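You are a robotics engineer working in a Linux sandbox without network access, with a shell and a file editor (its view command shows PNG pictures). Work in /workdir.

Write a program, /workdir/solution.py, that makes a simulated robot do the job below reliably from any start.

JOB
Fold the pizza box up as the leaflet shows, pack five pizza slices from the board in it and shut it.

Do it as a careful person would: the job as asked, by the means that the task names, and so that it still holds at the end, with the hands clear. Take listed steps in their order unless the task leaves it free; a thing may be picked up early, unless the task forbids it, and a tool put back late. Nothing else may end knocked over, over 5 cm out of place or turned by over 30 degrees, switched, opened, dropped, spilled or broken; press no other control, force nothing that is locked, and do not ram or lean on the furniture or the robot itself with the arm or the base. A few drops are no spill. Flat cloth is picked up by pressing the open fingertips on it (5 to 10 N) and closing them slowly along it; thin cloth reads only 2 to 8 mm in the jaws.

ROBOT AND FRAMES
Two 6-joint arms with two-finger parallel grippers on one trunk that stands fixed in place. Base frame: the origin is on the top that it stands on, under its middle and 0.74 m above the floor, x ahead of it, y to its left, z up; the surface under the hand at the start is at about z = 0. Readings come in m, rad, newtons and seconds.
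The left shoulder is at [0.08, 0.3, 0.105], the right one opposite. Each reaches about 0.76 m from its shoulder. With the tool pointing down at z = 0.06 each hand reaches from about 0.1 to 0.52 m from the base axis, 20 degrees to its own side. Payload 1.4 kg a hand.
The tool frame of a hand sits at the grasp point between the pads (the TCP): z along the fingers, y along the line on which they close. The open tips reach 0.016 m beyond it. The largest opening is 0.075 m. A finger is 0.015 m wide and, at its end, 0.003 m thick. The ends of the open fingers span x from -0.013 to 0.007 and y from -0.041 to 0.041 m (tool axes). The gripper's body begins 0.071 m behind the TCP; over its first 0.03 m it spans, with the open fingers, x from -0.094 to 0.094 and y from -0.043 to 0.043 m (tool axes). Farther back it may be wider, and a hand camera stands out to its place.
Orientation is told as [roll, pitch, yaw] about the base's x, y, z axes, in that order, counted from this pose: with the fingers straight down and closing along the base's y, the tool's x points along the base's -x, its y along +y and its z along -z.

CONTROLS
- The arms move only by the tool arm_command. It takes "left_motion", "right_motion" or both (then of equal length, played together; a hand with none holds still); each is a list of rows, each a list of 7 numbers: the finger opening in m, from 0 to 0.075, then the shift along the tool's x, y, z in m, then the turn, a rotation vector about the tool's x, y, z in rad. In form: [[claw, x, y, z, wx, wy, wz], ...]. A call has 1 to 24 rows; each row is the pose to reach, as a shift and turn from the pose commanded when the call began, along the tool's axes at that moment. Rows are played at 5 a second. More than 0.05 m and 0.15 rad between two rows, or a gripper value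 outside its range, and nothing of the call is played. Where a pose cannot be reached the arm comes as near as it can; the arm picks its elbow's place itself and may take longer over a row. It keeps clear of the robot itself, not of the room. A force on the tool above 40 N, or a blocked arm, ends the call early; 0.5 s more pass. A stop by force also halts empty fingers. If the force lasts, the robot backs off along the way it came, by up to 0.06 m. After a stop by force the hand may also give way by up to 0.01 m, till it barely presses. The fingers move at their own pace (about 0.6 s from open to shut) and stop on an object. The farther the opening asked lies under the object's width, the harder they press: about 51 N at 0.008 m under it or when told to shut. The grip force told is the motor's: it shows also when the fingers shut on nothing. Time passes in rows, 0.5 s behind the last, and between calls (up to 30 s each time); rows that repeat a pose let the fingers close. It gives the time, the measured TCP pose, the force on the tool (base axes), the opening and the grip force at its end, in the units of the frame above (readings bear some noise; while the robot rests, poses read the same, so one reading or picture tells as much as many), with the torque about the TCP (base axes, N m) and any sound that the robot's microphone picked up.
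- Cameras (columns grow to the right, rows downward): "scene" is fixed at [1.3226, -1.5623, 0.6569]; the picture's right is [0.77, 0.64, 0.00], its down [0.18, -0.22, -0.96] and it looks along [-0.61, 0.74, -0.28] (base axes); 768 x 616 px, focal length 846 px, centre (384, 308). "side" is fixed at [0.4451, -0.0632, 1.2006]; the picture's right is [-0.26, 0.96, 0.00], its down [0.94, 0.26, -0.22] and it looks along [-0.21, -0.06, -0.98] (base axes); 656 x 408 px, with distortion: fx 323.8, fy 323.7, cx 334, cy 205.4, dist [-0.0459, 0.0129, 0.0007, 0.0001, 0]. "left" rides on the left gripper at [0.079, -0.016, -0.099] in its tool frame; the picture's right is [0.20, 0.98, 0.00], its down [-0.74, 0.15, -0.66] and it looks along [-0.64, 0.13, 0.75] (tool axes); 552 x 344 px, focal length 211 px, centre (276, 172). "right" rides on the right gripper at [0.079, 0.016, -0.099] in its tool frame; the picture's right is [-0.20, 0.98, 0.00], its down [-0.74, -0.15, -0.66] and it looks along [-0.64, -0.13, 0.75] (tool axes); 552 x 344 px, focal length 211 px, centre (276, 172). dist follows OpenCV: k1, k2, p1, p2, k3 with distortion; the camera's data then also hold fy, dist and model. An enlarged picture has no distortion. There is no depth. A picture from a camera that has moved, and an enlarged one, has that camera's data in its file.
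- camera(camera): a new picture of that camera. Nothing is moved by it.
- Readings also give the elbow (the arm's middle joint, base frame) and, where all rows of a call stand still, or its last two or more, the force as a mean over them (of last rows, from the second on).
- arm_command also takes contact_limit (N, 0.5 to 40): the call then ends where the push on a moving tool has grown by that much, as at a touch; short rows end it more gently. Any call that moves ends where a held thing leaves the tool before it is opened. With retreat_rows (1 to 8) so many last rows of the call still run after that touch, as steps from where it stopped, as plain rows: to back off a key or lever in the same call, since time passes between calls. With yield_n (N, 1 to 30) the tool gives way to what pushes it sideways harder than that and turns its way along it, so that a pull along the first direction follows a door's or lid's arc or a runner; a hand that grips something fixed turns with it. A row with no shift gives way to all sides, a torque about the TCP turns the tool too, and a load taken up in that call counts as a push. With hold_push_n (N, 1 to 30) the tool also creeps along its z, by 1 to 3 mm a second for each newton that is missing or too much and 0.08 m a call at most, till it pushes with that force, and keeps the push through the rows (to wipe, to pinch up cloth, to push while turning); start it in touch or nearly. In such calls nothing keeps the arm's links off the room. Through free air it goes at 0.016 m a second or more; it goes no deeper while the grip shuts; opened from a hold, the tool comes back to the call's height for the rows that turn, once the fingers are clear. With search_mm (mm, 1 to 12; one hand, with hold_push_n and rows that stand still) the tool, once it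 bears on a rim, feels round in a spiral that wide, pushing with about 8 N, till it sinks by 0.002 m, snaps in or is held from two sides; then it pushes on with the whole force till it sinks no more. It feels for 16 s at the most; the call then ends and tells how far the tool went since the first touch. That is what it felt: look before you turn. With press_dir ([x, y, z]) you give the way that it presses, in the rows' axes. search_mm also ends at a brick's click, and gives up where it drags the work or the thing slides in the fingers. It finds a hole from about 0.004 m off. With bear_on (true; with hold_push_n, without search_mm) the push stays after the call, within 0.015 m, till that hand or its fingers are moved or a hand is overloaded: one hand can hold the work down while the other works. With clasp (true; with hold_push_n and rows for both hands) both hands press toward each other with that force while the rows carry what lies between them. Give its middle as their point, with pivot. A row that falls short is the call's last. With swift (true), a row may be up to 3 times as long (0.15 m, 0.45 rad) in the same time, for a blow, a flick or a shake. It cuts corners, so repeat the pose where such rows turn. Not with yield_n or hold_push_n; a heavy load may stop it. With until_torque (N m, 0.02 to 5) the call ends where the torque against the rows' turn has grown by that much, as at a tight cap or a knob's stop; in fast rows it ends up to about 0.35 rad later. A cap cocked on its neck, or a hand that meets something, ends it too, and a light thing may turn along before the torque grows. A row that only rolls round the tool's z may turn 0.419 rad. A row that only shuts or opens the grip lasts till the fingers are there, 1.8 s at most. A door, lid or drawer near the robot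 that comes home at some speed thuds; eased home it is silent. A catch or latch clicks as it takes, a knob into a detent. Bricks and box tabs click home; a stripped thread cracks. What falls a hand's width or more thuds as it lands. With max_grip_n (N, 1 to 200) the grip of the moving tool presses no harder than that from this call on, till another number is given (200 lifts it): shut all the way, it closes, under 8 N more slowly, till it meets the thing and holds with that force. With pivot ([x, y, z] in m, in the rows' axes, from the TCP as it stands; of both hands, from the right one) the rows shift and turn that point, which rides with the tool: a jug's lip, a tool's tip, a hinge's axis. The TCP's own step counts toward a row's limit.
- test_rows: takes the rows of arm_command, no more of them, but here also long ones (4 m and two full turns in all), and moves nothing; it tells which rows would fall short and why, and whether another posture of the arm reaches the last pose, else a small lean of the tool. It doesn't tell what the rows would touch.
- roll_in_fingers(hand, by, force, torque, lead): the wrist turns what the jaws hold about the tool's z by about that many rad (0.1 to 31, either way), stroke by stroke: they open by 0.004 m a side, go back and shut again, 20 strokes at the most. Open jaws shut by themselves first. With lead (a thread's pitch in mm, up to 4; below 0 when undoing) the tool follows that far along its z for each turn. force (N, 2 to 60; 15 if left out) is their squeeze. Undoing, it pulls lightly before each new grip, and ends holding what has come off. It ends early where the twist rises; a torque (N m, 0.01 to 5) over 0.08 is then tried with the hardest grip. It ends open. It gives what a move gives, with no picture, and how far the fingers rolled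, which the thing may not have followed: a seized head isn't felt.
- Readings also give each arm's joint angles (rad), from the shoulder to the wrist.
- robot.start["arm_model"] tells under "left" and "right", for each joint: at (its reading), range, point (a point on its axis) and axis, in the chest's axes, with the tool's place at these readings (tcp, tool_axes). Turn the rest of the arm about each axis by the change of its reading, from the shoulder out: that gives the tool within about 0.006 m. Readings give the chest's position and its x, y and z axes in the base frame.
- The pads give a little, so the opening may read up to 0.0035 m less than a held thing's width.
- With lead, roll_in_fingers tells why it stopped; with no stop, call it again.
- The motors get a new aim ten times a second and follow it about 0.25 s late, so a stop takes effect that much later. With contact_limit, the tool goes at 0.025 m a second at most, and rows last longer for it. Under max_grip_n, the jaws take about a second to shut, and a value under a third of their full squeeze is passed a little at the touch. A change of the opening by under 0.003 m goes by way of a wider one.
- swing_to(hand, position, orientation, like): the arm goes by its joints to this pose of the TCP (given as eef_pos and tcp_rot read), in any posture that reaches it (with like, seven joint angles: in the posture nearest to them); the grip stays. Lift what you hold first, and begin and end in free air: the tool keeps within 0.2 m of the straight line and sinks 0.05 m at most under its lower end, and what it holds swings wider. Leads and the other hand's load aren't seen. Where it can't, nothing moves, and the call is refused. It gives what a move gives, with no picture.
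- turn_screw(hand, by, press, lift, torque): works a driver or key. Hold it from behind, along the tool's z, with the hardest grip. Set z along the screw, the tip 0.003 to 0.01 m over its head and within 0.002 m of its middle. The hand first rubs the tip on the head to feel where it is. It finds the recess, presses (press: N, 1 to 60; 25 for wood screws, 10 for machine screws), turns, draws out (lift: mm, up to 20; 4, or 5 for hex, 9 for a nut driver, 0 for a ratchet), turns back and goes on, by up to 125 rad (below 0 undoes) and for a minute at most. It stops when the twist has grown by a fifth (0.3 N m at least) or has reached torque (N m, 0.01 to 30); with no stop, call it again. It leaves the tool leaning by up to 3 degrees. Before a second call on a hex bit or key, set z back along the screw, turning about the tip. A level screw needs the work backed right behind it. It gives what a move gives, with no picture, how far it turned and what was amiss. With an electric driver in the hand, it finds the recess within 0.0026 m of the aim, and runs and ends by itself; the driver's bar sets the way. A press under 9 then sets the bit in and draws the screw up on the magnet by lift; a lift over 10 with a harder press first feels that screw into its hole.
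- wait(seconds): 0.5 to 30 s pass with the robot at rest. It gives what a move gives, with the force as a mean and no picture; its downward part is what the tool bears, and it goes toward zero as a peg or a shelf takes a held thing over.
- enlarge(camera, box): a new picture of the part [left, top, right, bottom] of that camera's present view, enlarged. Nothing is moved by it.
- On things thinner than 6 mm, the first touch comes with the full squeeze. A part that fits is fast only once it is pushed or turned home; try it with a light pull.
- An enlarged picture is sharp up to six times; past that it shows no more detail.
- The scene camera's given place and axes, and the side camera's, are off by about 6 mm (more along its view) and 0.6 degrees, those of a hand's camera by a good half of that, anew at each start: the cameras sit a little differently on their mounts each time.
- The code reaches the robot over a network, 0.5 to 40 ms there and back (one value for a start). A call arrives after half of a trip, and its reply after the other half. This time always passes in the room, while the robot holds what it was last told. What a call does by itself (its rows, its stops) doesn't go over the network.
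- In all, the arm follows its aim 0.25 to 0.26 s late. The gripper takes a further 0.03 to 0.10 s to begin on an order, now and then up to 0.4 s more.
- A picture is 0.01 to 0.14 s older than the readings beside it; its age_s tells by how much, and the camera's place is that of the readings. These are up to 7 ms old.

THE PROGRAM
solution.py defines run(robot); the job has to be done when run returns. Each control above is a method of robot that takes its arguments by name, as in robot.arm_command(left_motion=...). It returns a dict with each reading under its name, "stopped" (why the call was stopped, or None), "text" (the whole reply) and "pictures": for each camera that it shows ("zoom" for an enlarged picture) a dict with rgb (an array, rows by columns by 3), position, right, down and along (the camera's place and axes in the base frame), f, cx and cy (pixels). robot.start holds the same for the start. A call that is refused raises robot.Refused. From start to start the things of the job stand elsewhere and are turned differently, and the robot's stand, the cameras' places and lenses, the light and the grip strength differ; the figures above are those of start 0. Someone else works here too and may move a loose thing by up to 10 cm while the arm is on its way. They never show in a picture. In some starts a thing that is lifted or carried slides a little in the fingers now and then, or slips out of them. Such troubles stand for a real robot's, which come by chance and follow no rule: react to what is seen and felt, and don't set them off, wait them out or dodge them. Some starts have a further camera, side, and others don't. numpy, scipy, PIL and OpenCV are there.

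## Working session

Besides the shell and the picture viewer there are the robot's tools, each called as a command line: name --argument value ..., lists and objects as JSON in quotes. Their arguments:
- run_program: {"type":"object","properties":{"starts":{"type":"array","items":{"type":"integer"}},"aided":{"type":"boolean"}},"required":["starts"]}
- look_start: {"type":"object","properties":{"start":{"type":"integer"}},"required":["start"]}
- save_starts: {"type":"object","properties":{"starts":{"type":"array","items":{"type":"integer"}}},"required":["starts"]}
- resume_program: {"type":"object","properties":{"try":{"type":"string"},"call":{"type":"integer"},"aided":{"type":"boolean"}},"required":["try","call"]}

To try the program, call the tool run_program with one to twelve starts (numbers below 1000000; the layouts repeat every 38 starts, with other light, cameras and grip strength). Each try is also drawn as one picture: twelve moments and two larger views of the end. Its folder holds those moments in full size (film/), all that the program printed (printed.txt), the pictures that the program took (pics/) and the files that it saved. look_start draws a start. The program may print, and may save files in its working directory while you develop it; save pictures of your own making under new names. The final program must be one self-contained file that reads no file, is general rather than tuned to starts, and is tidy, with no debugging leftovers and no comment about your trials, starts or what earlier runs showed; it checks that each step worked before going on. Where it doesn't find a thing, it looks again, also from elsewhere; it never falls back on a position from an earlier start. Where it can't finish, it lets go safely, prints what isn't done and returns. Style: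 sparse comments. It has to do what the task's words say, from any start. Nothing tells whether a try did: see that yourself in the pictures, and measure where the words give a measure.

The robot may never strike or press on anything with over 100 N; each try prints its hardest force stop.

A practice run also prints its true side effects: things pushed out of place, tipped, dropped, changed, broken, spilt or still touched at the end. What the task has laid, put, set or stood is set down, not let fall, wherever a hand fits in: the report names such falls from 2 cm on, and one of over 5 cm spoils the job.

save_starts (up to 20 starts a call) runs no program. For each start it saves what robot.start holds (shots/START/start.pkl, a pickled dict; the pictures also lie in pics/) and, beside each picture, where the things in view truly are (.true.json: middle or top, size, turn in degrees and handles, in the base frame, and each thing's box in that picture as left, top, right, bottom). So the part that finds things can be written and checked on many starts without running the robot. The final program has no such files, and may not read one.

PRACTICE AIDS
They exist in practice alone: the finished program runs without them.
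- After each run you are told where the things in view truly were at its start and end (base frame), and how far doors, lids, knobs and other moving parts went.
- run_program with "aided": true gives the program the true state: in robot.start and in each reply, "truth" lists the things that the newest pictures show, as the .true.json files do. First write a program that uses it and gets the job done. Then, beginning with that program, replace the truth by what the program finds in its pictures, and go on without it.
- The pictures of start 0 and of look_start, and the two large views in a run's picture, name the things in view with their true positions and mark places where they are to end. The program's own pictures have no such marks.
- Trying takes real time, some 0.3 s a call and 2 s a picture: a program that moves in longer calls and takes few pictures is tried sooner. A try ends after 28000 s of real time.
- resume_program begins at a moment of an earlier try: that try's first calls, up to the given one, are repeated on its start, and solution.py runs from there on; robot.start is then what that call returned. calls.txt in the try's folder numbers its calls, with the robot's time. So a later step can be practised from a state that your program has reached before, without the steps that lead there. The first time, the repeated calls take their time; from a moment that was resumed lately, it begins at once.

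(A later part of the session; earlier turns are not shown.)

run_program --starts '[200,201,202,203,204,205,206,207,208,209]'

```text
start 200: the program ran to its end; ended at 982 s after 606 calls; force stops 3, the hardest at 40 N; side effects: pizza slice broken; picture: runs/058_start200/film.png
truly, at the start (base frame, m): pizza box middle [0.18, 0.054, 0.002], turned 136.0 degrees; pizza slice middle [0.528, 0.372, 0.022], turned 155.0 degrees; pizza box inside top [0.178, 0.053, 0.003], turned 136.0 degrees; pizza slice middle [0.599, 0.341, 0.022], turned 152.0 degrees; pizza slice middle [0.578, 0.186, 0.022], turned 150.0 degrees; pizza slice middle [0.667, 0.305, 0.022], turned 156.0 degrees; pizza slice middle [0.505, 0.225, 0.022], turned 157.0 degrees; board middle [0.566, 0.274, 0.006], turned 154.0 degrees; pizza box inner wall middle [0.289, 0.169, 0.002], turned to -0.0 degrees (shut 90.0, open 0.0); pizza box wall top middle [0.271, 0.149, 0.002], turned to -0.0 degrees (shut 90.0, open 0.0); pizza box front wall middle [0.251, 0.129, 0.002], turned to -0.0 degrees (shut 90.0, open 0.0); pizza box left back ear middle [0.218, -0.125, 0.002], turned to 0.0 degrees (shut 90.0, open 0.0); pizza box right front ear middle [0.143, 0.234, 0.002], turned to -0.0 degrees (shut 90.0, open 0.0); pizza box left side middle [0.289, -0.05, 0.002], turned to 0.0 degrees (shut 90.0, open 0.0); pizza box left front ear middle [0.361, 0.026, 0.002], turned to -0.0 degrees (shut 90.0, open 0.0); pizza box left lid wing middle [0.14, -0.192, 0.002], turned to 0.0 degrees (shut 90.0, open 0.0)
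truly, at the end (base frame, m): pizza box middle [0.275, 0.039, 0.002], turned -138.0 degrees; pizza slice middle [0.342, 0.095, 0.013], turned -139.0 degrees; pizza box inside top [0.276, 0.037, 0.003], turned -138.0 degrees; pizza slice middle [0.311, 0.066, 0.013], turned -138.0 degrees; pizza slice middle [0.282, 0.036, 0.013], turned -138.0 degrees; pizza slice middle [0.244, 0.011, 0.013], turned 42.0 degrees; pizza slice middle [0.213, -0.02, 0.013], turned 43.0 degrees; pizza box lid middle [0.28, 0.033, 0.051], turned to 92.0 degrees (shut 90.0, open 0.0); pizza box wall top middle [0.224, 0.095, 0.051], turned to 82.6 degrees (shut 90.0, open 0.0); pizza box front wall middle [0.222, 0.098, 0.026], turned to 89.5 degrees (shut 90.0, open 0.0); pizza box lid flap middle [0.23, 0.089, 0.032], turned to 87.6 degrees (shut 90.0, open 0.0); pizza box inner wall middle [0.227, 0.092, 0.027], turned to 96.5 degrees (shut 90.0, open 0.0); pizza box right front ear middle [0.152, 0.03, 0.026], turned to 89.6 degrees (shut 90.0, open 0.0); pizza box right lid wing middle [0.186, -0.046, 0.032], turned to 87.8 degrees (shut 90.0, open 0.0); pizza box right side middle [0.18, -0.046, 0.026], turned to 89.6 degrees (shut 90.0, open 0.0); pizza box back wall middle [0.328, -0.021, 0.026], turned to 87.4 degrees (shut 90.0, open 0.0)
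truly, parts that move: pizza box inner wall turns from 90 (shut) to 0 (open) degrees: -0 at the start, -0 to 110.7 on the way, 96.5 at the end; pizza box wall top turns from 90 (shut) to 0 (open) degrees: -0 at the start, -0 to 96.5 on the way, 82.6 at the end; pizza box front wall turns from 90 (shut) to 0 (open) degrees: -0 at the start, -0 to 90.6 on the way, 89.5 at the end; pizza box left back ear turns from 90 (shut) to 0 (open) degrees: 0 at the start, -12.4 to 164.4 on the way, 87.6 at the end; pizza box right front ear turns from 90 (shut) to 0 (open) degrees: -0 at the start, -12.6 to 154.9 on the way, 89.6 at the end; pizza box left side turns from 90 (shut) to 0 (open) degrees: 0 at the start, 0 to 141.8 on the way, 89.5 at the end; pizza box left front ear turns from 90 (shut) to 0 (open) degrees: -0 at the start, -12.2 to 147.7 on the way, 89.6 at the end; pizza box left lid wing turns from 90 (shut) to 0 (open) degrees: 0 at the start, 0 to 169.1 on the way, 94.7 at the end
The box is folded, packed and shut.

start 201: the program ran to its end; ended at 948 s after 584 calls; force stops 2, the hardest at 40 N; side effects: none; picture: runs/058_start201/film.png
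truly, at the start (base frame, m): pizza box middle [0.254, 0.164, 0.002], turned 95.0 degrees; pizza slice middle [0.116, 0.543, 0.022], turned 65.0 degrees; pizza box inside top [0.253, 0.164, 0.003], turned 95.0 degrees; pizza slice middle [0.242, 0.465, 0.022], turned 71.0 degrees; pizza slice middle [0.297, 0.609, 0.022], turned 70.0 degrees; pizza slice middle [0.149, 0.62, 0.022], turned 72.0 degrees; pizza slice middle [0.272, 0.536, 0.022], turned 67.0 degrees; board middle [0.203, 0.563, 0.006], turned 69.0 degrees; pizza box right back ear middle [0.139, 0.306, 0.002], turned to 0.0 degrees (shut 90.0, open 0.0); pizza box right lid wing middle [0.038, 0.287, 0.002], turned to 0.0 degrees (shut 90.0, open 0.0); pizza box left front ear middle [0.371, 0.022, 0.002], turned to -0.0 degrees (shut 90.0, open 0.0); pizza box left side middle [0.267, 0.013, 0.002], turned to 0.0 degrees (shut 90.0, open 0.0); pizza box right side middle [0.242, 0.314, 0.002], turned to 0.0 degrees (shut 90.0, open 0.0); pizza box left back ear middle [0.164, 0.005, 0.002], turned to 0.0 degrees (shut 90.0, open 0.0); pizza box right front ear middle [0.347, 0.323, 0.002], turned to -0.0 degrees (shut 90.0, open 0.0)
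truly, at the end (base frame, m): pizza box middle [0.334, -0.007, 0.002], turned -149.0 degrees; pizza slice middle [0.409, 0.035, 0.013], turned 31.0 degrees; pizza box inside top [0.335, -0.009, 0.003], turned -149.0 degrees; pizza slice middle [0.375, 0.011, 0.013], turned -149.0 degrees; pizza slice middle [0.339, -0.011, 0.013], turned -149.0 degrees; pizza slice middle [0.301, -0.029, 0.013], turned 32.0 degrees; pizza slice middle [0.262, -0.053, 0.013], turned 31.0 degrees; pizza box lid middle [0.337, -0.013, 0.05], turned to 92.8 degrees (shut 90.0, open 0.0); pizza box wall top middle [0.295, 0.058, 0.051], turned to 79.5 degrees (shut 90.0, open 0.0); pizza box front wall middle [0.293, 0.061, 0.026], turned to 89.5 degrees (shut 90.0, open 0.0); pizza box inner wall middle [0.297, 0.055, 0.028], turned to 99.5 degrees (shut 90.0, open 0.0); pizza box lid flap middle [0.299, 0.051, 0.03], turned to 86.9 degrees (shut 90.0, open 0.0); pizza box back wall middle [0.375, -0.076, 0.026], turned to 87.4 degrees (shut 90.0, open 0.0); pizza box left front ear middle [0.378, 0.108, 0.026], turned to 89.6 degrees (shut 90.0, open 0.0); pizza box right lid wing middle [0.231, -0.074, 0.031], turned to 88.8 degrees (shut 90.0, open 0.0); pizza box right front ear middle [0.211, 0.008, 0.026], turned to 89.6 degrees (shut 90.0, open 0.0)
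truly, parts that move: pizza box right back ear turns from 90 (shut) to 0 (open) degrees: 0 at the start, -6 to 168.8 on the way, 87.5 at the end; pizza box right lid wing turns from 90 (shut) to 0 (open) degrees: 0 at the start, 0 to 162.3 on the way, 88.8 at the end; pizza box left front ear turns from 90 (shut) to 0 (open) degrees: -0 at the start, -10.2 to 155.1 on the way, 89.6 at the end; pizza box left side turns from 90 (shut) to 0 (open) degrees: 0 at the start, 0 to 140.8 on the way, 89.1 at the end; pizza box right side turns from 90 (shut) to 0 (open) degrees: 0 at the start, 0 to 138.5 on the way, 89.6 at the end; pizza box left back ear turns from 90 (shut) to 0 (open) degrees: 0 at the start, -10.4 to 160.4 on the way, 86 at the end; pizza box right front ear turns from 90 (shut) to 0 (open) degrees: -0 at the start, -5.9 to 159 on the way, 89.6 at the end; pizza box front wall turns from 90 (shut) to 0 (open) degrees: -0 at the start, -0.1 to 90.9 on the way, 89.5 at the end
The box is folded, packed and shut.

start 202: the program ran to its end; ended at 949 s after 607 calls; force stops 2, the hardest at 40 N; side effects: none; picture: runs/058_start202/film.png
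truly, at the start (base frame, m): pizza box middle [0.427, -0.24, 0.002], turned 89.0 degrees; pizza slice middle [0.306, 0.034, 0.022], turned 25.0 degrees; pizza box inside top [0.425, -0.239, 0.003], turned 89.0 degrees; pizza slice middle [0.273, 0.179, 0.022], turned 19.0 degrees; pizza slice middle [0.35, 0.21, 0.022], turned 26.0 degrees; pizza slice middle [0.377, 0.063, 0.022], turned 21.0 degrees; pizza slice middle [0.446, 0.097, 0.022], turned 24.0 degrees; pizza box back wall middle [0.323, -0.238, 0.002], turned to -0.0 degrees (shut 90.0, open 0.0); pizza box left side middle [0.425, -0.391, 0.002], turned to 0.0 degrees (shut 90.0, open 0.0); pizza box left back ear middle [0.321, -0.389, 0.002], turned to 0.0 degrees (shut 90.0, open 0.0); pizza box front wall middle [0.531, -0.241, 0.002], turned to -0.0 degrees (shut 90.0, open 0.0); pizza box left front ear middle [0.529, -0.392, 0.002], turned to 0.0 degrees (shut 90.0, open 0.0); pizza box wall top middle [0.559, -0.242, 0.002], turned to -0.0 degrees (shut 90.0, open 0.0); board middle [0.347, 0.132, 0.006], turned 23.0 degrees; pizza box lid middle [0.225, -0.236, 0.002], turned to 0.0 degrees (shut 90.0, open 0.0); pizza box inner wall middle [0.586, -0.242, 0.002], turned to -0.0 degrees (shut 90.0, open 0.0)
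truly, at the end (base frame, m): pizza box middle [0.287, -0.155, 0.002], turned 178.0 degrees; pizza slice middle [0.379, -0.162, 0.013], turned 179.0 degrees; pizza box inside top [0.287, -0.157, 0.003], turned 178.0 degrees; pizza slice middle [0.337, -0.156, 0.013], turned -1.0 degrees; pizza slice middle [0.294, -0.161, 0.013], turned -1.0 degrees; pizza slice middle [0.248, -0.158, 0.013], turned -2.0 degrees; pizza slice middle [0.2, -0.153, 0.013], turned -2.0 degrees; pizza box lid middle [0.286, -0.163, 0.051], turned to 92.2 degrees (shut 90.0, open 0.0); pizza box wall top middle [0.289, -0.079, 0.051], turned to 81.0 degrees (shut 90.0, open 0.0); pizza box front wall middle [0.289, -0.076, 0.026], turned to 89.5 degrees (shut 90.0, open 0.0); pizza box lid flap middle [0.289, -0.088, 0.031], turned to 87.4 degrees (shut 90.0, open 0.0); pizza box inner wall middle [0.289, -0.083, 0.028], turned to 98.1 degrees (shut 90.0, open 0.0); pizza box back wall middle [0.284, -0.236, 0.026], turned to 87.4 degrees (shut 90.0, open 0.0); pizza box right front ear middle [0.191, -0.077, 0.026], turned to 89.6 degrees (shut 90.0, open 0.0); pizza box left front ear middle [0.386, -0.082, 0.026], turned to 89.6 degrees (shut 90.0, open 0.0); pizza box right lid wing middle [0.166, -0.156, 0.032], turned to 93.9 degrees (shut 90.0, open 0.0)
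truly, parts that move: pizza box back wall turns from 90 (shut) to 0 (open) degrees: -0 at the start, -1.1 to 90.6 on the way, 87.4 at the end; pizza box left side turns from 90 (shut) to 0 (open) degrees: 0 at the start, 0 to 139.4 on the way, 89.5 at the end; pizza box left back ear turns from 90 (shut) to 0 (open) degrees: 0 at the start, -8.5 to 168.7 on the way, 88.7 at the end; pizza box front wall turns from 90 (shut) to 0 (open) degrees: -0 at the start, -1.6 to 90.5 on the way, 89.5 at the end; pizza box left front ear turns from 90 (shut) to 0 (open) degrees: 0 at the start, -8.4 to 148.3 on the way, 89.6 at the end; pizza box wall top turns from 90 (shut) to 0 (open) degrees: -0 at the start, -0.3 to 95.6 on the way, 81 at the end; pizza box lid turns from 90 (shut) to 0 (open) degrees: 0 at the start, -0.7 to 92.2 on the way, 92.2 at the end; pizza box inner wall turns from 90 (shut) to 0 (open) degrees: -0 at the start, -0 to 110.2 on the way, 98.1 at the end
The box is folded, packed and shut.

start 203: the program ran to its end; ended at 1014 s after 617 calls; force stops 1, the hardest at 40 N; side effects: pizza slice broken; picture: runs/058_start203/film.png
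truly, at the start (base frame, m): pizza box middle [0.469, -0.261, 0.002], turned 80.0 degrees; pizza slice middle [0.432, -0.02, 0.022], turned 91.0 degrees; pizza box inside top [0.468, -0.261, 0.003], turned 80.0 degrees; pizza slice middle [0.287, 0.011, 0.022], turned 85.0 degrees; pizza slice middle [0.291, 0.093, 0.022], turned 92.0 degrees; pizza slice middle [0.434, 0.134, 0.022], turned 90.0 degrees; pizza slice middle [0.436, 0.057, 0.022], turned 87.0 degrees; pizza box back wall middle [0.367, -0.244, 0.002], turned to -0.0 degrees (shut 90.0, open 0.0); pizza box left back ear middle [0.342, -0.393, 0.002], turned to 0.0 degrees (shut 90.0, open 0.0); pizza box left side middle [0.444, -0.41, 0.002], turned to 0.0 degrees (shut 90.0, open 0.0); pizza box lid middle [0.27, -0.228, 0.002], turned to -0.0 degrees (shut 90.0, open 0.0); pizza box left lid wing middle [0.243, -0.366, 0.002], turned to 0.0 degrees (shut 90.0, open 0.0); pizza box front wall middle [0.572, -0.279, 0.002], turned to -0.0 degrees (shut 90.0, open 0.0); pizza box left front ear middle [0.548, -0.428, 0.002], turned to -0.0 degrees (shut 90.0, open 0.0); pizza box wall top middle [0.599, -0.283, 0.002], turned to -0.0 degrees (shut 90.0, open 0.0); pizza box right back ear middle [0.393, -0.095, 0.002], turned to 0.0 degrees (shut 90.0, open 0.0)
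truly, at the end (base frame, m): pizza box middle [0.286, -0.175, 0.002], turned 179.0 degrees; pizza slice middle [0.376, -0.181, 0.013], turned 180.0 degrees; pizza box inside top [0.286, -0.177, 0.003], turned 179.0 degrees; pizza slice middle [0.334, -0.178, 0.013], turned 180.0 degrees; pizza slice middle [0.291, -0.18, 0.013], turned -180.0 degrees; pizza slice middle [0.25, -0.181, 0.013], turned 179.0 degrees; pizza slice middle [0.202, -0.175, 0.013], turned 0.0 degrees; pizza box lid middle [0.286, -0.182, 0.051], turned to 92.3 degrees (shut 90.0, open 0.0); pizza box wall top middle [0.287, -0.099, 0.051], turned to 82.1 degrees (shut 90.0, open 0.0); pizza box front wall middle [0.287, -0.096, 0.026], turned to 89.5 degrees (shut 90.0, open 0.0); pizza box lid flap middle [0.287, -0.107, 0.031], turned to 87.3 degrees (shut 90.0, open 0.0); pizza box inner wall middle [0.287, -0.103, 0.027], turned to 97.0 degrees (shut 90.0, open 0.0); pizza box back wall middle [0.285, -0.255, 0.026], turned to 87.4 degrees (shut 90.0, open 0.0); pizza box left front ear middle [0.385, -0.101, 0.026], turned to 89.6 degrees (shut 90.0, open 0.0); pizza box right front ear middle [0.19, -0.098, 0.026], turned to 89.6 degrees (shut 90.0, open 0.0); pizza box right lid wing middle [0.164, -0.177, 0.032], turned to 90.5 degrees (shut 90.0, open 0.0)
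truly, parts that move: pizza box back wall turns from 90 (shut) to 0 (open) degrees: -0 at the start, -1.2 to 90.6 on the way, 87.4 at the end; pizza box left back ear turns from 90 (shut) to 0 (open) degrees: 0 at the start, -8.3 to 167.7 on the way, 87.7 at the end; pizza box left side turns from 90 (shut) to 0 (open) degrees: 0 at the start, 0 to 138.2 on the way, 89.6 at the end; pizza box lid turns from 90 (shut) to 0 (open) degrees: -0 at the start, -0.7 to 92.3 on the way, 92.3 at the end; pizza box left lid wing turns from 90 (shut) to 0 (open) degrees: 0 at the start, 0 to 169.7 on the way, 92.5 at the end; pizza box front wall turns from 90 (shut) to 0 (open) degrees: -0 at the start, -0.2 to 90.5 on the way, 89.5 at the end; pizza box left front ear turns from 90 (shut) to 0 (open) degrees: -0 at the start, -8.2 to 159.1 on the way, 89.6 at the end; pizza box wall top turns from 90 (shut) to 0 (open) degrees: -0 at the start, -0.3 to 97.3 on the way, 82.1 at the end
The box is folded, packed and shut.

start 204: the program ran to its end; ended at 963 s after 603 calls; force stops 1, the hardest at 40 N; side effects: none; picture: runs/058_start204/film.png
truly, at the start (base frame, m): pizza box middle [0.262, 0.204, 0.002], turned 96.0 degrees; pizza slice middle [0.276, 0.615, 0.022], turned 96.0 degrees; pizza box inside top [0.261, 0.204, 0.003], turned 96.0 degrees; pizza slice middle [0.287, 0.538, 0.022], turned 93.0 degrees; pizza slice middle [0.291, 0.461, 0.022], turned 97.0 degrees; pizza slice middle [0.139, 0.559, 0.022], turned 98.0 degrees; pizza slice middle [0.144, 0.476, 0.022], turned 91.0 degrees; pizza box inner wall middle [0.42, 0.222, 0.002], turned to -0.0 degrees (shut 90.0, open 0.0); pizza box wall top middle [0.393,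 0.219, 0.002], turned to -0.0 degrees (shut 90.0, open 0.0); pizza box front wall middle [0.365, 0.216, 0.002], turned to -0.0 degrees (shut 90.0, open 0.0); pizza box right front ear middle [0.35, 0.366, 0.002], turned to -0.0 degrees (shut 90.0, open 0.0); pizza box right side middle [0.245, 0.354, 0.002], turned to 0.0 degrees (shut 90.0, open 0.0); pizza box left front ear middle [0.383, 0.066, 0.002], turned to -0.0 degrees (shut 90.0, open 0.0); pizza box right back ear middle [0.143, 0.343, 0.002], turned to 0.0 degrees (shut 90.0, open 0.0); pizza box back wall middle [0.159, 0.192, 0.002], turned to -0.0 degrees (shut 90.0, open 0.0); pizza box left side middle [0.279, 0.054, 0.002], turned to 0.0 degrees (shut 90.0, open 0.0)
truly, at the end (base frame, m): pizza box middle [0.242, 0.027, 0.002], turned -134.0 degrees; pizza slice middle [0.306, 0.091, 0.013], turned 46.0 degrees; pizza box inside top [0.243, 0.026, 0.003], turned -134.0 degrees; pizza slice middle [0.275, 0.061, 0.013], turned 46.0 degrees; pizza slice middle [0.245, 0.033, 0.013], turned 46.0 degrees; pizza slice middle [0.214, 0.004, 0.013], turned 46.0 degrees; pizza slice middle [0.182, -0.031, 0.013], turned 47.0 degrees; pizza box lid middle [0.247, 0.022, 0.051], turned to 92.2 degrees (shut 90.0, open 0.0); pizza box wall top middle [0.187, 0.08, 0.051], turned to 81.7 degrees (shut 90.0, open 0.0); pizza box front wall middle [0.184, 0.082, 0.026], turned to 89.5 degrees (shut 90.0, open 0.0); pizza box lid flap middle [0.193, 0.074, 0.031], turned to 87.4 degrees (shut 90.0, open 0.0); pizza box inner wall middle [0.19, 0.077, 0.028], turned to 97.4 degrees (shut 90.0, open 0.0); pizza box back wall middle [0.299, -0.028, 0.026], turned to 87.4 degrees (shut 90.0, open 0.0); pizza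 box right lid wing middle [0.16, -0.063, 0.032], turned to 92.8 degrees (shut 90.0, open 0.0); pizza box left front ear middle [0.254, 0.15, 0.026], turned to 89.6 degrees (shut 90.0, open 0.0); pizza box left lid wing middle [0.328, 0.112, 0.032], turned to 92.8 degrees (shut 90.0, open 0.0)
truly, parts that move: pizza box inner wall turns from 90 (shut) to 0 (open) degrees: -0 at the start, -0.9 to 110.4 on the way, 97.4 at the end; pizza box wall top turns from 90 (shut) to 0 (open) degrees: -0 at the start, -0.5 to 96.8 on the way, 81.7 at the end; pizza box front wall turns from 90 (shut) to 0 (open) degrees: -0 at the start, -0.2 to 90.5 on the way, 89.5 at the end; pizza box right front ear turns from 90 (shut) to 0 (open) degrees: -0 at the start, -12.2 to 147.3 on the way, 89.6 at the end; pizza box right side turns from 90 (shut) to 0 (open) degrees: 0 at the start, 0 to 141.9 on the way, 88.8 at the end; pizza box left front ear turns from 90 (shut) to 0 (open) degrees: -0 at the start, -10.4 to 154.5 on the way, 89.6 at the end; pizza box right back ear turns from 90 (shut) to 0 (open) degrees: 0 at the start, -12.4 to 159.7 on the way, 87 at the end; pizza box back wall turns from 90 (shut) to 0 (open) degrees: -0 at the start, -1.1 to 90.5 on the way, 87.4 at the end
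The box is folded, packed and shut.

start 205: the program ran to its end; ended at 942 s after 560 calls; force stops 0; side effects: none; picture: runs/058_start205/film.png
truly, at the start (base frame, m): pizza box middle [0.339, -0.239, 0.002], turned 78.0 degrees; pizza slice middle [0.331, 0.037, 0.022], turned 4.0 degrees; pizza box inside top [0.337, -0.239, 0.003], turned 78.0 degrees; pizza slice middle [0.407, 0.049, 0.022], turned 7.0 degrees; pizza slice middle [0.254, 0.03, 0.022], turned 8.0 degrees; pizza slice middle [0.265, 0.178, 0.022], turned 2.0 degrees; pizza slice middle [0.348, 0.185, 0.022], turned 9.0 degrees; pizza box front wall middle [0.441, -0.261, 0.002], turned to -0.0 degrees (shut 90.0, open 0.0); pizza box wall top middle [0.468, -0.266, 0.002], turned to 0.0 degrees (shut 90.0, open 0.0); pizza box inner wall middle [0.494, -0.272, 0.002], turned to 0.0 degrees (shut 90.0, open 0.0); pizza box left front ear middle [0.41, -0.409, 0.002], turned to -0.0 degrees (shut 90.0, open 0.0); pizza box left side middle [0.308, -0.387, 0.002], turned to 0.0 degrees (shut 90.0, open 0.0); pizza box back wall middle [0.237, -0.218, 0.002], turned to 0.0 degrees (shut 90.0, open 0.0); board middle [0.323, 0.111, 0.006], turned 6.0 degrees; pizza box right front ear middle [0.473, -0.113, 0.002], turned to -0.0 degrees (shut 90.0, open 0.0); pizza box left back ear middle [0.207, -0.365, 0.002], turned to 0.0 degrees (shut 90.0, open 0.0)
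truly, at the end (base frame, m): pizza box middle [0.301, -0.149, 0.002], turned 176.0 degrees; pizza slice middle [0.389, -0.158, 0.013], turned 177.0 degrees; pizza box inside top [0.301, -0.151, 0.003], turned 176.0 degrees; pizza slice middle [0.347, -0.156, 0.013], turned 177.0 degrees; pizza slice middle [0.305, -0.15, 0.013], turned -3.0 degrees; pizza slice middle [0.258, -0.148, 0.013], turned -3.0 degrees; pizza slice middle [0.216, -0.147, 0.013], turned -4.0 degrees; pizza box lid middle [0.301, -0.157, 0.05], turned to 93.1 degrees (shut 90.0, open 0.0); pizza box wall top middle [0.306, -0.074, 0.051], turned to 84.2 degrees (shut 90.0, open 0.0); pizza box front wall middle [0.306, -0.07, 0.026], turned to 89.4 degrees (shut 90.0, open 0.0); pizza box inner wall middle [0.306, -0.077, 0.027], turned to 94.9 degrees (shut 90.0, open 0.0); pizza box lid flap middle [0.306, -0.082, 0.029], turned to 86.6 degrees (shut 90.0, open 0.0); pizza box back wall middle [0.297, -0.229, 0.026], turned to 87.4 degrees (shut 90.0, open 0.0); pizza box left front ear middle [0.403, -0.08, 0.026], turned to 89.6 degrees (shut 90.0, open 0.0); pizza box right front ear middle [0.209, -0.068, 0.026], turned to 89.6 degrees (shut 90.0, open 0.0); pizza box right lid wing middle [0.18, -0.146, 0.031], turned to 92.2 degrees (shut 90.0, open 0.0)
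truly, parts that move: pizza box front wall turns from 90 (shut) to 0 (open) degrees: -0 at the start, -0.9 to 90.8 on the way, 89.4 at the end; pizza box wall top turns from 90 (shut) to 0 (open) degrees: 0 at the start, -0.3 to 93.6 on the way, 84.2 at the end; pizza box inner wall turns from 90 (shut) to 0 (open) degrees: 0 at the start, 0 to 97.5 on the way, 94.9 at the end; pizza box left front ear turns from 90 (shut) to 0 (open) degrees: -0 at the start, -6 to 158.8 on the way, 89.6 at the end; pizza box left side turns from 90 (shut) to 0 (open) degrees: 0 at the start, 0 to 138.3 on the way, 89.2 at the end; pizza box back wall turns from 90 (shut) to 0 (open) degrees: 0 at the start, -1.3 to 90.6 on the way, 87.4 at the end; pizza box right front ear turns from 90 (shut) to 0 (open) degrees: -0 at the start, -8.8 to 154.8 on the way, 89.6 at the end; pizza box left back ear turns from 90 (shut) to 0 (open) degrees: 0 at the start, -6.1 to 166.9 on the way, 88 at the end
The box is folded, packed and shut.

start 206: the program ran to its end; ended at 989 s after 607 calls; force stops 1, the hardest at 46 N; side effects: none; picture: runs/058_start206/film.png
truly, at the start (base frame, m): pizza box middle [0.199, 0.074, 0.002], turned 149.0 degrees; pizza slice middle [0.55, 0.313, 0.022], turned -12.0 degrees; pizza box inside top [0.198, 0.072, 0.003], turned 149.0 degrees; pizza slice middle [0.474, 0.327, 0.022], turned -15.0 degrees; pizza slice middle [0.54, 0.461, 0.022], turned -10.0 degrees; pizza slice middle [0.46, 0.482, 0.022], turned -17.0 degrees; pizza slice middle [0.399, 0.346, 0.022], turned -11.0 degrees; pizza box left lid wing middle [0.212, -0.175, 0.002], turned to 0.0 degrees (shut 90.0, open 0.0); pizza box left back ear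 middle [0.274, -0.093, 0.002], turned to 0.0 degrees (shut 90.0, open 0.0); pizza box right front ear middle [0.125, 0.242, 0.002], turned to -0.0 degrees (shut 90.0, open 0.0); pizza box left side middle [0.328, -0.005, 0.002], turned to 0.0 degrees (shut 90.0, open 0.0); pizza box inner wall middle [0.282, 0.209, 0.002], turned to -0.0 degrees (shut 90.0, open 0.0); board middle [0.491, 0.4, 0.006], turned -13.0 degrees; pizza box wall top middle [0.267, 0.186, 0.002], turned to -0.0 degrees (shut 90.0, open 0.0); pizza box lid middle [0.093, -0.099, 0.002], turned to 0.0 degrees (shut 90.0, open 0.0); pizza box lid flap middle [0.044, -0.179, 0.002], turned to 0.0 degrees (shut 90.0, open 0.0)
truly, at the end (base frame, m): pizza box middle [0.26, 0.028, 0.002], turned -137.0 degrees; pizza slice middle [0.324, 0.084, 0.013], turned -137.0 degrees; pizza box inside top [0.262, 0.027, 0.003], turned -137.0 degrees; pizza slice middle [0.295, 0.053, 0.013], turned -137.0 degrees; pizza slice middle [0.263, 0.026, 0.013], turned -137.0 degrees; pizza slice middle [0.231, -0.002, 0.013], turned -137.0 degrees; pizza slice middle [0.2, -0.031, 0.013], turned -136.0 degrees; pizza box lid middle [0.265, 0.023, 0.051], turned to 92.5 degrees (shut 90.0, open 0.0); pizza box wall top middle [0.209, 0.084, 0.05], turned to 92.0 degrees (shut 90.0, open 0.0); pizza box front wall middle [0.207, 0.087, 0.026], turned to 89.4 degrees (shut 90.0, open 0.0); pizza box lid flap middle [0.215, 0.078, 0.03], turned to 87.1 degrees (shut 90.0, open 0.0); pizza box inner wall middle [0.211, 0.081, 0.026], turned to 87.2 degrees (shut 90.0, open 0.0); pizza box right front ear middle [0.137, 0.018, 0.026], turned to 89.6 degrees (shut 90.0, open 0.0); pizza box right lid wing middle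 [0.174, -0.057, 0.032], turned to 92.4 degrees (shut 90.0, open 0.0); pizza box right side middle [0.167, -0.057, 0.026], turned to 89.7 degrees (shut 90.0, open 0.0); pizza box back wall middle [0.315, -0.031, 0.026], turned to 87.4 degrees (shut 90.0, open 0.0)
truly, parts that move: pizza box left lid wing turns from 90 (shut) to 0 (open) degrees: 0 at the start, 0 to 164.7 on the way, 89.2 at the end; pizza box left back ear turns from 90 (shut) to 0 (open) degrees: 0 at the start, -9.1 to 167.4 on the way, 87.5 at the end; pizza box right front ear turns from 90 (shut) to 0 (open) degrees: -0 at the start, -11.7 to 155 on the way, 89.6 at the end; pizza box left side turns from 90 (shut) to 0 (open) degrees: 0 at the start, -0.2 to 140.2 on the way, 89.4 at the end; pizza box inner wall turns from 90 (shut) to 0 (open) degrees: -0 at the start, -0.1 to 111.3 on the way, 87.2 at the end; pizza box wall top turns from 90 (shut) to 0 (open) degrees: -0 at the start, -0 to 96.8 on the way, 92 at the end; pizza box lid turns from 90 (shut) to 0 (open) degrees: 0 at the start, -1 to 92.5 on the way, 92.5 at the end; pizza box lid flap turns from 90 (shut) to 0 (open) degrees: 0 at the start, 0 to 132.6 on the way, 87.1 at the end
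The box is folded, packed and shut.

start 207: the program ran to its end; ended at 1007 s after 591 calls; force stops 1, the hardest at 40 N; side effects: none; picture: runs/058_start207/film.png
truly, at the start (base frame, m): pizza box middle [0.322, -0.333, 0.002], turned 74.0 degrees; pizza slice middle [0.271, 0.13, 0.022], turned -99.0 degrees; pizza box inside top [0.321, -0.332, 0.003], turned 74.0 degrees; pizza slice middle [0.283, 0.206, 0.022], turned -95.0 degrees; pizza slice middle [0.424, 0.161, 0.022], turned -101.0 degrees; pizza slice middle [0.412, 0.079, 0.022], turned -94.0 degrees; pizza slice middle [0.266, 0.053, 0.022], turned -96.0 degrees; pizza box front wall middle [0.422, -0.361, 0.002], turned to -0.0 degrees (shut 90.0, open 0.0); pizza box wall top middle [0.449, -0.368, 0.002], turned to -0.0 degrees (shut 90.0, open 0.0); pizza box right front ear middle [0.464, -0.216, 0.002], turned to -0.0 degrees (shut 90.0, open 0.0); pizza box inner wall middle [0.475, -0.376, 0.002], turned to -0.0 degrees (shut 90.0, open 0.0); pizza box right side middle [0.363, -0.187, 0.002], turned to 0.0 degrees (shut 90.0, open 0.0); board middle [0.346, 0.12, 0.006], turned -97.0 degrees; pizza box back wall middle [0.222, -0.304, 0.002], turned to -0.0 degrees (shut 90.0, open 0.0); pizza box right back ear middle [0.264, -0.159, 0.002], turned to 0.0 degrees (shut 90.0, open 0.0); pizza box left front ear middle [0.382, -0.506, 0.002], turned to -0.0 degrees (shut 90.0, open 0.0)
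truly, at the end (base frame, m): pizza box middle [0.313, -0.148, 0.002], turned -175.0 degrees; pizza slice middle [0.399, -0.141, 0.013], turned 5.0 degrees; pizza box inside top [0.313, -0.149, 0.003], turned -175.0 degrees; pizza slice middle [0.357, -0.144, 0.013], turned 5.0 degrees; pizza slice middle [0.315, -0.147, 0.013], turned 5.0 degrees; pizza slice middle [0.274, -0.149, 0.013], turned 5.0 degrees; pizza slice middle [0.228, -0.161, 0.013], turned -174.0 degrees; pizza box lid middle [0.313, -0.155, 0.05], turned to 92.8 degrees (shut 90.0, open 0.0); pizza box wall top middle [0.306, -0.072, 0.051], turned to 83.7 degrees (shut 90.0, open 0.0); pizza box front wall middle [0.306, -0.068, 0.026], turned to 89.4 degrees (shut 90.0, open 0.0); pizza box inner wall middle [0.307, -0.076, 0.027], turned to 95.4 degrees (shut 90.0, open 0.0); pizza box lid flap middle [0.307, -0.08, 0.029], turned to 86.9 degrees (shut 90.0, open 0.0); pizza box back wall middle [0.319, -0.227, 0.026], turned to 87.5 degrees (shut 90.0, open 0.0); pizza box left front ear middle [0.403, -0.064, 0.026], turned to 89.6 degrees (shut 90.0, open 0.0); pizza box right front ear middle [0.209, -0.08, 0.026], turned to 89.6 degrees (shut 90.0, open 0.0); pizza box right lid wing middle [0.192, -0.161, 0.031], turned to 92.9 degrees (shut 90.0, open 0.0)
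truly, parts that move: pizza box front wall turns from 90 (shut) to 0 (open) degrees: -0 at the start, -0.9 to 90.6 on the way, 89.4 at the end; pizza box wall top turns from 90 (shut) to 0 (open) degrees: -0 at the start, -0.3 to 96.3 on the way, 83.7 at the end; pizza box right front ear turns from 90 (shut) to 0 (open) degrees: -0 at the start, -17.7 to 154.2 on the way, 89.6 at the end; pizza box inner wall turns from 90 (shut) to 0 (open) degrees: -0 at the start, -0 to 109.6 on the way, 95.4 at the end; pizza box right side turns from 90 (shut) to 0 (open) degrees: 0 at the start, 0 to 144 on the way, 89.6 at the end; pizza box back wall turns from 90 (shut) to 0 (open) degrees: -0 at the start, -1.2 to 90.5 on the way, 87.5 at the end; pizza box right back ear turns from 90 (shut) to 0 (open) degrees: 0 at the start, -17.9 to 159.5 on the way, 87.2 at the end; pizza box left front ear turns from 90 (shut) to 0 (open) degrees: -0 at the start, -11.6 to 144.2 on the way, 89.6 at the end
The box is folded, packed and shut.

start 208: the program ran to its end; ended at 982 s after 612 calls; force stops 1, the hardest at 45 N; side effects: none; picture: runs/058_start208/film.png
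truly, at the start (base frame, m): pizza box middle [0.278, -0.02, 0.002], turned 16.0 degrees; pizza slice middle [0.462, 0.351, 0.022], turned 115.0 degrees; pizza box inside top [0.278, -0.018, 0.003], turned 16.0 degrees; pizza slice middle [0.637, 0.303, 0.022], turned 114.0 degrees; pizza slice middle [0.61, 0.375, 0.022], turned 110.0 degrees; pizza slice middle [0.577, 0.445, 0.022], turned 113.0 degrees; pizza slice middle [0.491, 0.273, 0.022], turned 108.0 degrees; pizza box inner wall middle [0.323, -0.172, 0.002], turned to -0.0 degrees (shut 90.0, open 0.0); pizza box wall top middle [0.315, -0.146, 0.002], turned to -0.0 degrees (shut 90.0, open 0.0); pizza box front wall middle [0.307, -0.119, 0.002], turned to -0.0 degrees (shut 90.0, open 0.0); pizza box right front ear middle [0.453, -0.078, 0.002], turned to -0.0 degrees (shut 90.0, open 0.0); pizza box lid flap middle [0.195, 0.265, 0.002], turned to 0.0 degrees (shut 90.0, open 0.0); pizza box left front ear middle [0.163, -0.163, 0.002], turned to -0.0 degrees (shut 90.0, open 0.0); pizza box right side middle [0.423, 0.023, 0.002], turned to 0.0 degrees (shut 90.0, open 0.0); pizza box left side middle [0.133, -0.062, 0.002], turned to 0.0 degrees (shut 90.0, open 0.0); pizza box lid middle [0.221, 0.174, 0.002], turned to 0.0 degrees (shut 90.0, open 0.0)
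truly, at the end (base frame, m): pizza box middle [0.282, 0.065, 0.002], turned -140.0 degrees; pizza slice middle [0.349, 0.119, 0.013], turned 41.0 degrees; pizza box inside top [0.283, 0.064, 0.003], turned -140.0 degrees; pizza slice middle [0.314, 0.094, 0.013], turned 41.0 degrees; pizza slice middle [0.285, 0.062, 0.013], turned 41.0 degrees; pizza slice middle [0.254, 0.035, 0.013], turned 41.0 degrees; pizza slice middle [0.22, 0.009, 0.013], turned 41.0 degrees; pizza box lid middle [0.286, 0.06, 0.05], turned to 92.6 degrees (shut 90.0, open 0.0); pizza box wall top middle [0.232, 0.123, 0.051], turned to 91.0 degrees (shut 90.0, open 0.0); pizza box front wall middle [0.23, 0.126, 0.026], turned to 89.4 degrees (shut 90.0, open 0.0); pizza box lid flap middle [0.238, 0.117, 0.03], turned to 87.1 degrees (shut 90.0, open 0.0); pizza box inner wall middle [0.235, 0.12, 0.026], turned to 88.1 degrees (shut 90.0, open 0.0); pizza box back wall middle [0.334, 0.004, 0.026], turned to 87.4 degrees (shut 90.0, open 0.0); pizza box left front ear middle [0.306, 0.186, 0.026], turned to 89.6 degrees (shut 90.0, open 0.0); pizza box right front ear middle [0.158, 0.06, 0.026], turned to 89.6 degrees (shut 90.0, open 0.0); pizza box right lid wing middle [0.191, -0.017, 0.032], turned to 90.8 degrees (shut 90.0, open 0.0)
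truly, parts that move: pizza box inner wall turns from 90 (shut) to 0 (open) degrees: -0 at the start, -0.1 to 110.5 on the way, 88.1 at the end; pizza box wall top turns from 90 (shut) to 0 (open) degrees: -0 at the start, -0.3 to 96.5 on the way, 91 at the end; pizza box front wall turns from 90 (shut) to 0 (open) degrees: -0 at the start, -0.2 to 90.6 on the way, 89.4 at the end; pizza box right front ear turns from 90 (shut) to 0 (open) degrees: -0 at the start, -8.9 to 154.2 on the way, 89.6 at the end; pizza box lid flap turns from 90 (shut) to 0 (open) degrees: 0 at the start, 0 to 133.8 on the way, 87.1 at the end; pizza box left front ear turns from 90 (shut) to 0 (open) degrees: -0 at the start, -9.4 to 154.5 on the way, 89.6 at the end; pizza box right side turns from 90 (shut) to 0 (open) degrees: 0 at the start, -0.2 to 140.2 on the way, 90.1 at the end; pizza box left side turns from 90 (shut) to 0 (open) degrees: 0 at the start, 0 to 140.3 on the way, 89.3 at the end
The box is folded, packed and shut.

start 209: the program ran to its end; ended at 1205 s after 742 calls; force stops 11, the hardest at 59 N; side effects: none; picture: runs/058_start209/film.png
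truly, at the start (base frame, m): pizza box middle [0.391, -0.302, 0.002], turned 89.0 degrees; pizza slice middle [0.453, 0.126, 0.022], turned 150.0 degrees; pizza box inside top [0.389, -0.302, 0.003], turned 89.0 degrees; pizza slice middle [0.389, 0.168, 0.022], turned 146.0 degrees; pizza slice middle [0.354, 0.016, 0.022], turned 144.0 degrees; pizza slice middle [0.284, 0.061, 0.022], turned 151.0 degrees; pizza slice middle [0.321, 0.205, 0.022], turned 149.0 degrees; pizza box front wall middle [0.494, -0.304, 0.002], turned to -0.0 degrees (shut 90.0, open 0.0); pizza box wall top middle [0.522, -0.305, 0.002], turned to -0.0 degrees (shut 90.0, open 0.0); pizza box back wall middle [0.287, -0.3, 0.002], turned to -0.0 degrees (shut 90.0, open 0.0); pizza box inner wall middle [0.55, -0.305, 0.002], turned to -0.0 degrees (shut 90.0, open 0.0); pizza box right side middle [0.394, -0.151, 0.002], turned to 0.0 degrees (shut 90.0, open 0.0); pizza box left side middle [0.387, -0.453, 0.002], turned to 0.0 degrees (shut 90.0, open 0.0); pizza box right front ear middle [0.499, -0.153, 0.002], turned to -0.0 degrees (shut 90.0, open 0.0); pizza box left front ear middle [0.492, -0.455, 0.002], turned to -0.0 degrees (shut 90.0, open 0.0); board middle [0.349, 0.105, 0.006], turned 148.0 degrees
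truly, at the end (base frame, m): pizza box middle [0.334, -0.329, 0.002], turned 159.0 degrees; pizza slice middle [0.416, -0.362, 0.013], turned 159.0 degrees; pizza box inside top [0.333, -0.331, 0.003], turned 159.0 degrees; pizza slice middle [0.376, -0.349, 0.013], turned 159.0 degrees; pizza slice middle [0.337, -0.334, 0.013], turned -20.0 degrees; pizza slice middle [0.292, -0.323, 0.013], turned 159.0 degrees; pizza slice middle [0.255, -0.302, 0.013], turned -21.0 degrees; pizza box right front ear middle [0.27, -0.224, 0.026], turned to 89.6 degrees (shut 90.0, open 0.0); pizza box wall top middle [0.361, -0.258, 0.051], turned to 78.9 degrees (shut 90.0, open 0.0); pizza box front wall middle [0.362, -0.255, 0.026], turned to 89.5 degrees (shut 90.0, open 0.0); pizza box lid flap middle [0.305, -0.404, 0.183], turned to 86.9 degrees (shut 90.0, open 0.0); pizza box inner wall middle [0.36, -0.262, 0.028], turned to 100.1 degrees (shut 90.0, open 0.0); pizza box lid middle [0.296, -0.429, 0.11], turned to 49.2 degrees (shut 90.0, open 0.0); pizza box right side middle [0.216, -0.284, 0.026], turned to 89.9 degrees (shut 90.0, open 0.0); pizza box right lid wing middle [0.188, -0.368, 0.112], turned to 89.1 degrees (shut 90.0, open 0.0); pizza box left front ear middle [0.452, -0.293, 0.026], turned to 89.6 degrees (shut 90.0, open 0.0)
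truly, parts that move: pizza box front wall turns from 90 (shut) to 0 (open) degrees: -0 at the start, -1.5 to 90.5 on the way, 89.5 at the end; pizza box wall top turns from 90 (shut) to 0 (open) degrees: -0 at the start, -0.1 to 95.3 on the way, 78.9 at the end; pizza box back wall turns from 90 (shut) to 0 (open) degrees: -0 at the start, -0.7 to 90.4 on the way, 49.8 at the end; pizza box inner wall turns from 90 (shut) to 0 (open) degrees: -0 at the start, -0.3 to 110.5 on the way, 100.1 at the end; pizza box right side turns from 90 (shut) to 0 (open) degrees: 0 at the start, 0 to 143.3 on the way, 89.9 at the end; pizza box left side turns from 90 (shut) to 0 (open) degrees: 0 at the start, 0 to 142.1 on the way, 89.7 at the end; pizza box right front ear turns from 90 (shut) to 0 (open) degrees: -0 at the start, -15.9 to 154.2 on the way, 89.6 at the end; pizza box left front ear turns from 90 (shut) to 0 (open) degrees: -0 at the start, -12.9 to 155.4 on the way, 89.6 at the end
Not done: the step "shut lid" did not succeed; 5 of 5 slices are packed.
```

```bash
cd /workdir; for s in 200 203 209; do ls runs/058_start$s | tr '\n' ' '; cat runs/058_start$s/printed.txt; done; cat $(for f in geom kin card body world space rig ops site plan jobs sight packer; do echo old/src_058/$f.py; done) | cmp - solution.py && echo "solution.py is the file that was run"; wc -l solution.py; grep -n "print(\|open(\|pickle\|truth" solution.py
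```

```text
calls.txt film film.png pics printed.txt solution.py The box is folded, packed and shut.
calls.txt film film.png pics printed.txt solution.py The box is folded, packed and shut.
calls.txt film film.png pics printed.txt solution.py Not done: the step "shut lid" did not succeed; 5 of 5 slices are packed.
solution.py is the file that was run
2769 solution.py
2764:        print('The box is folded, packed and shut.')
2766:        print(f'Not done: {reason}; {packer.packed} of {PORTIONS} slices are packed.')
```

View /workdir/runs/058_start203/film.png

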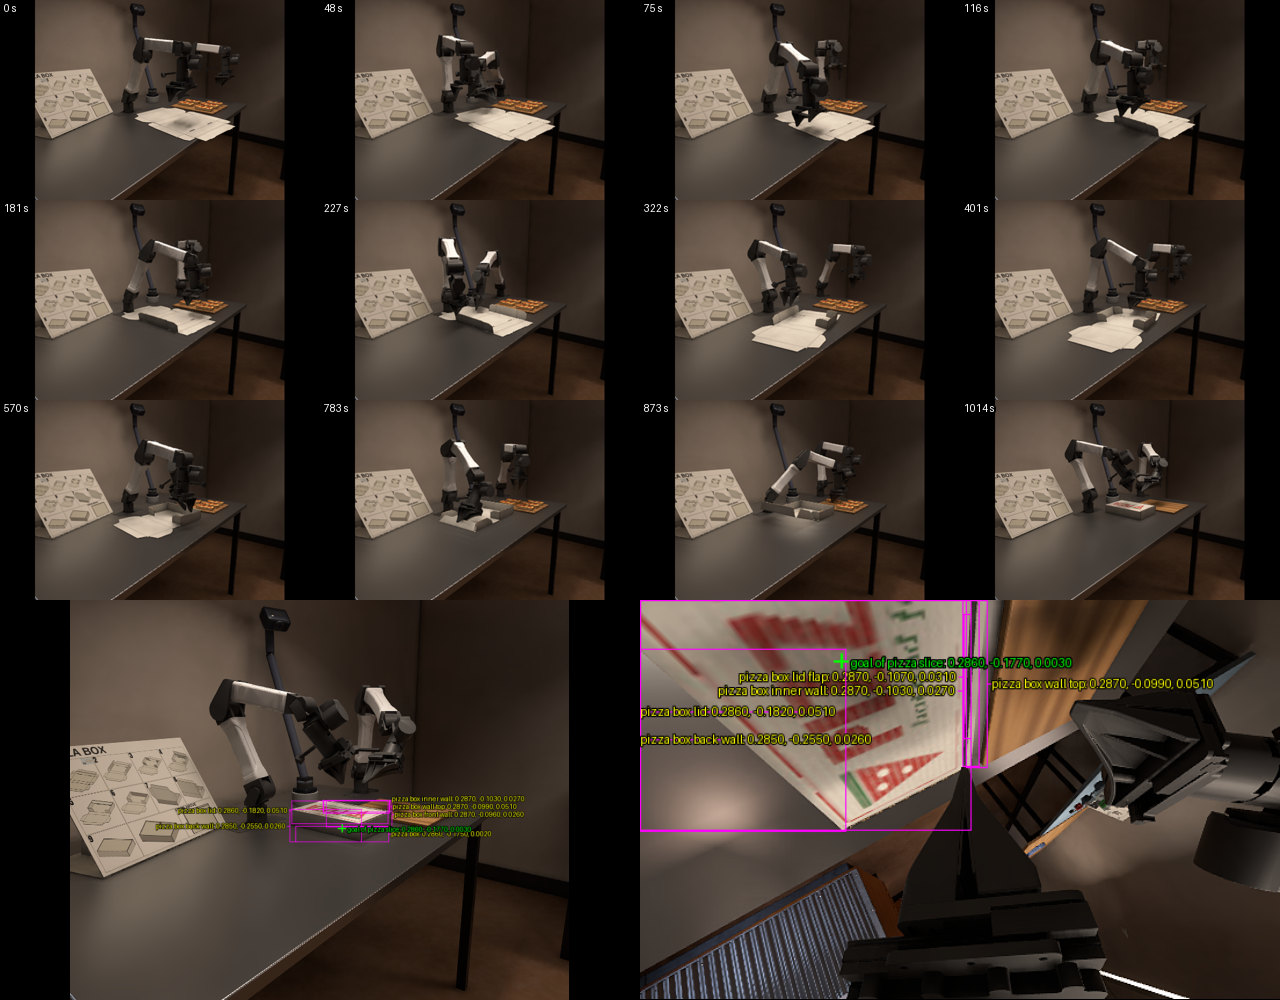

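View /workdir/runs/058_start209/film.png

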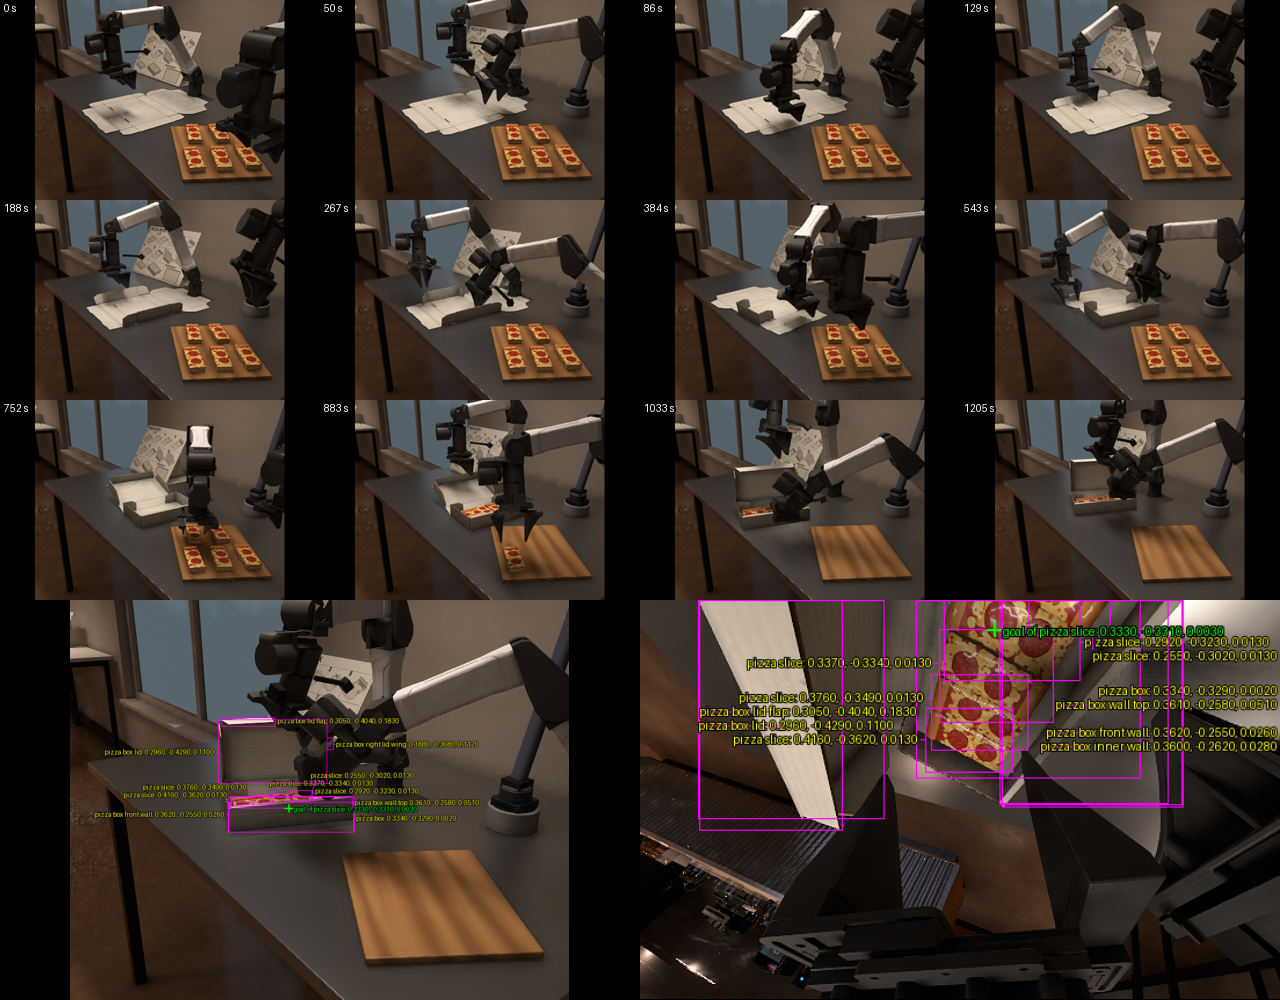

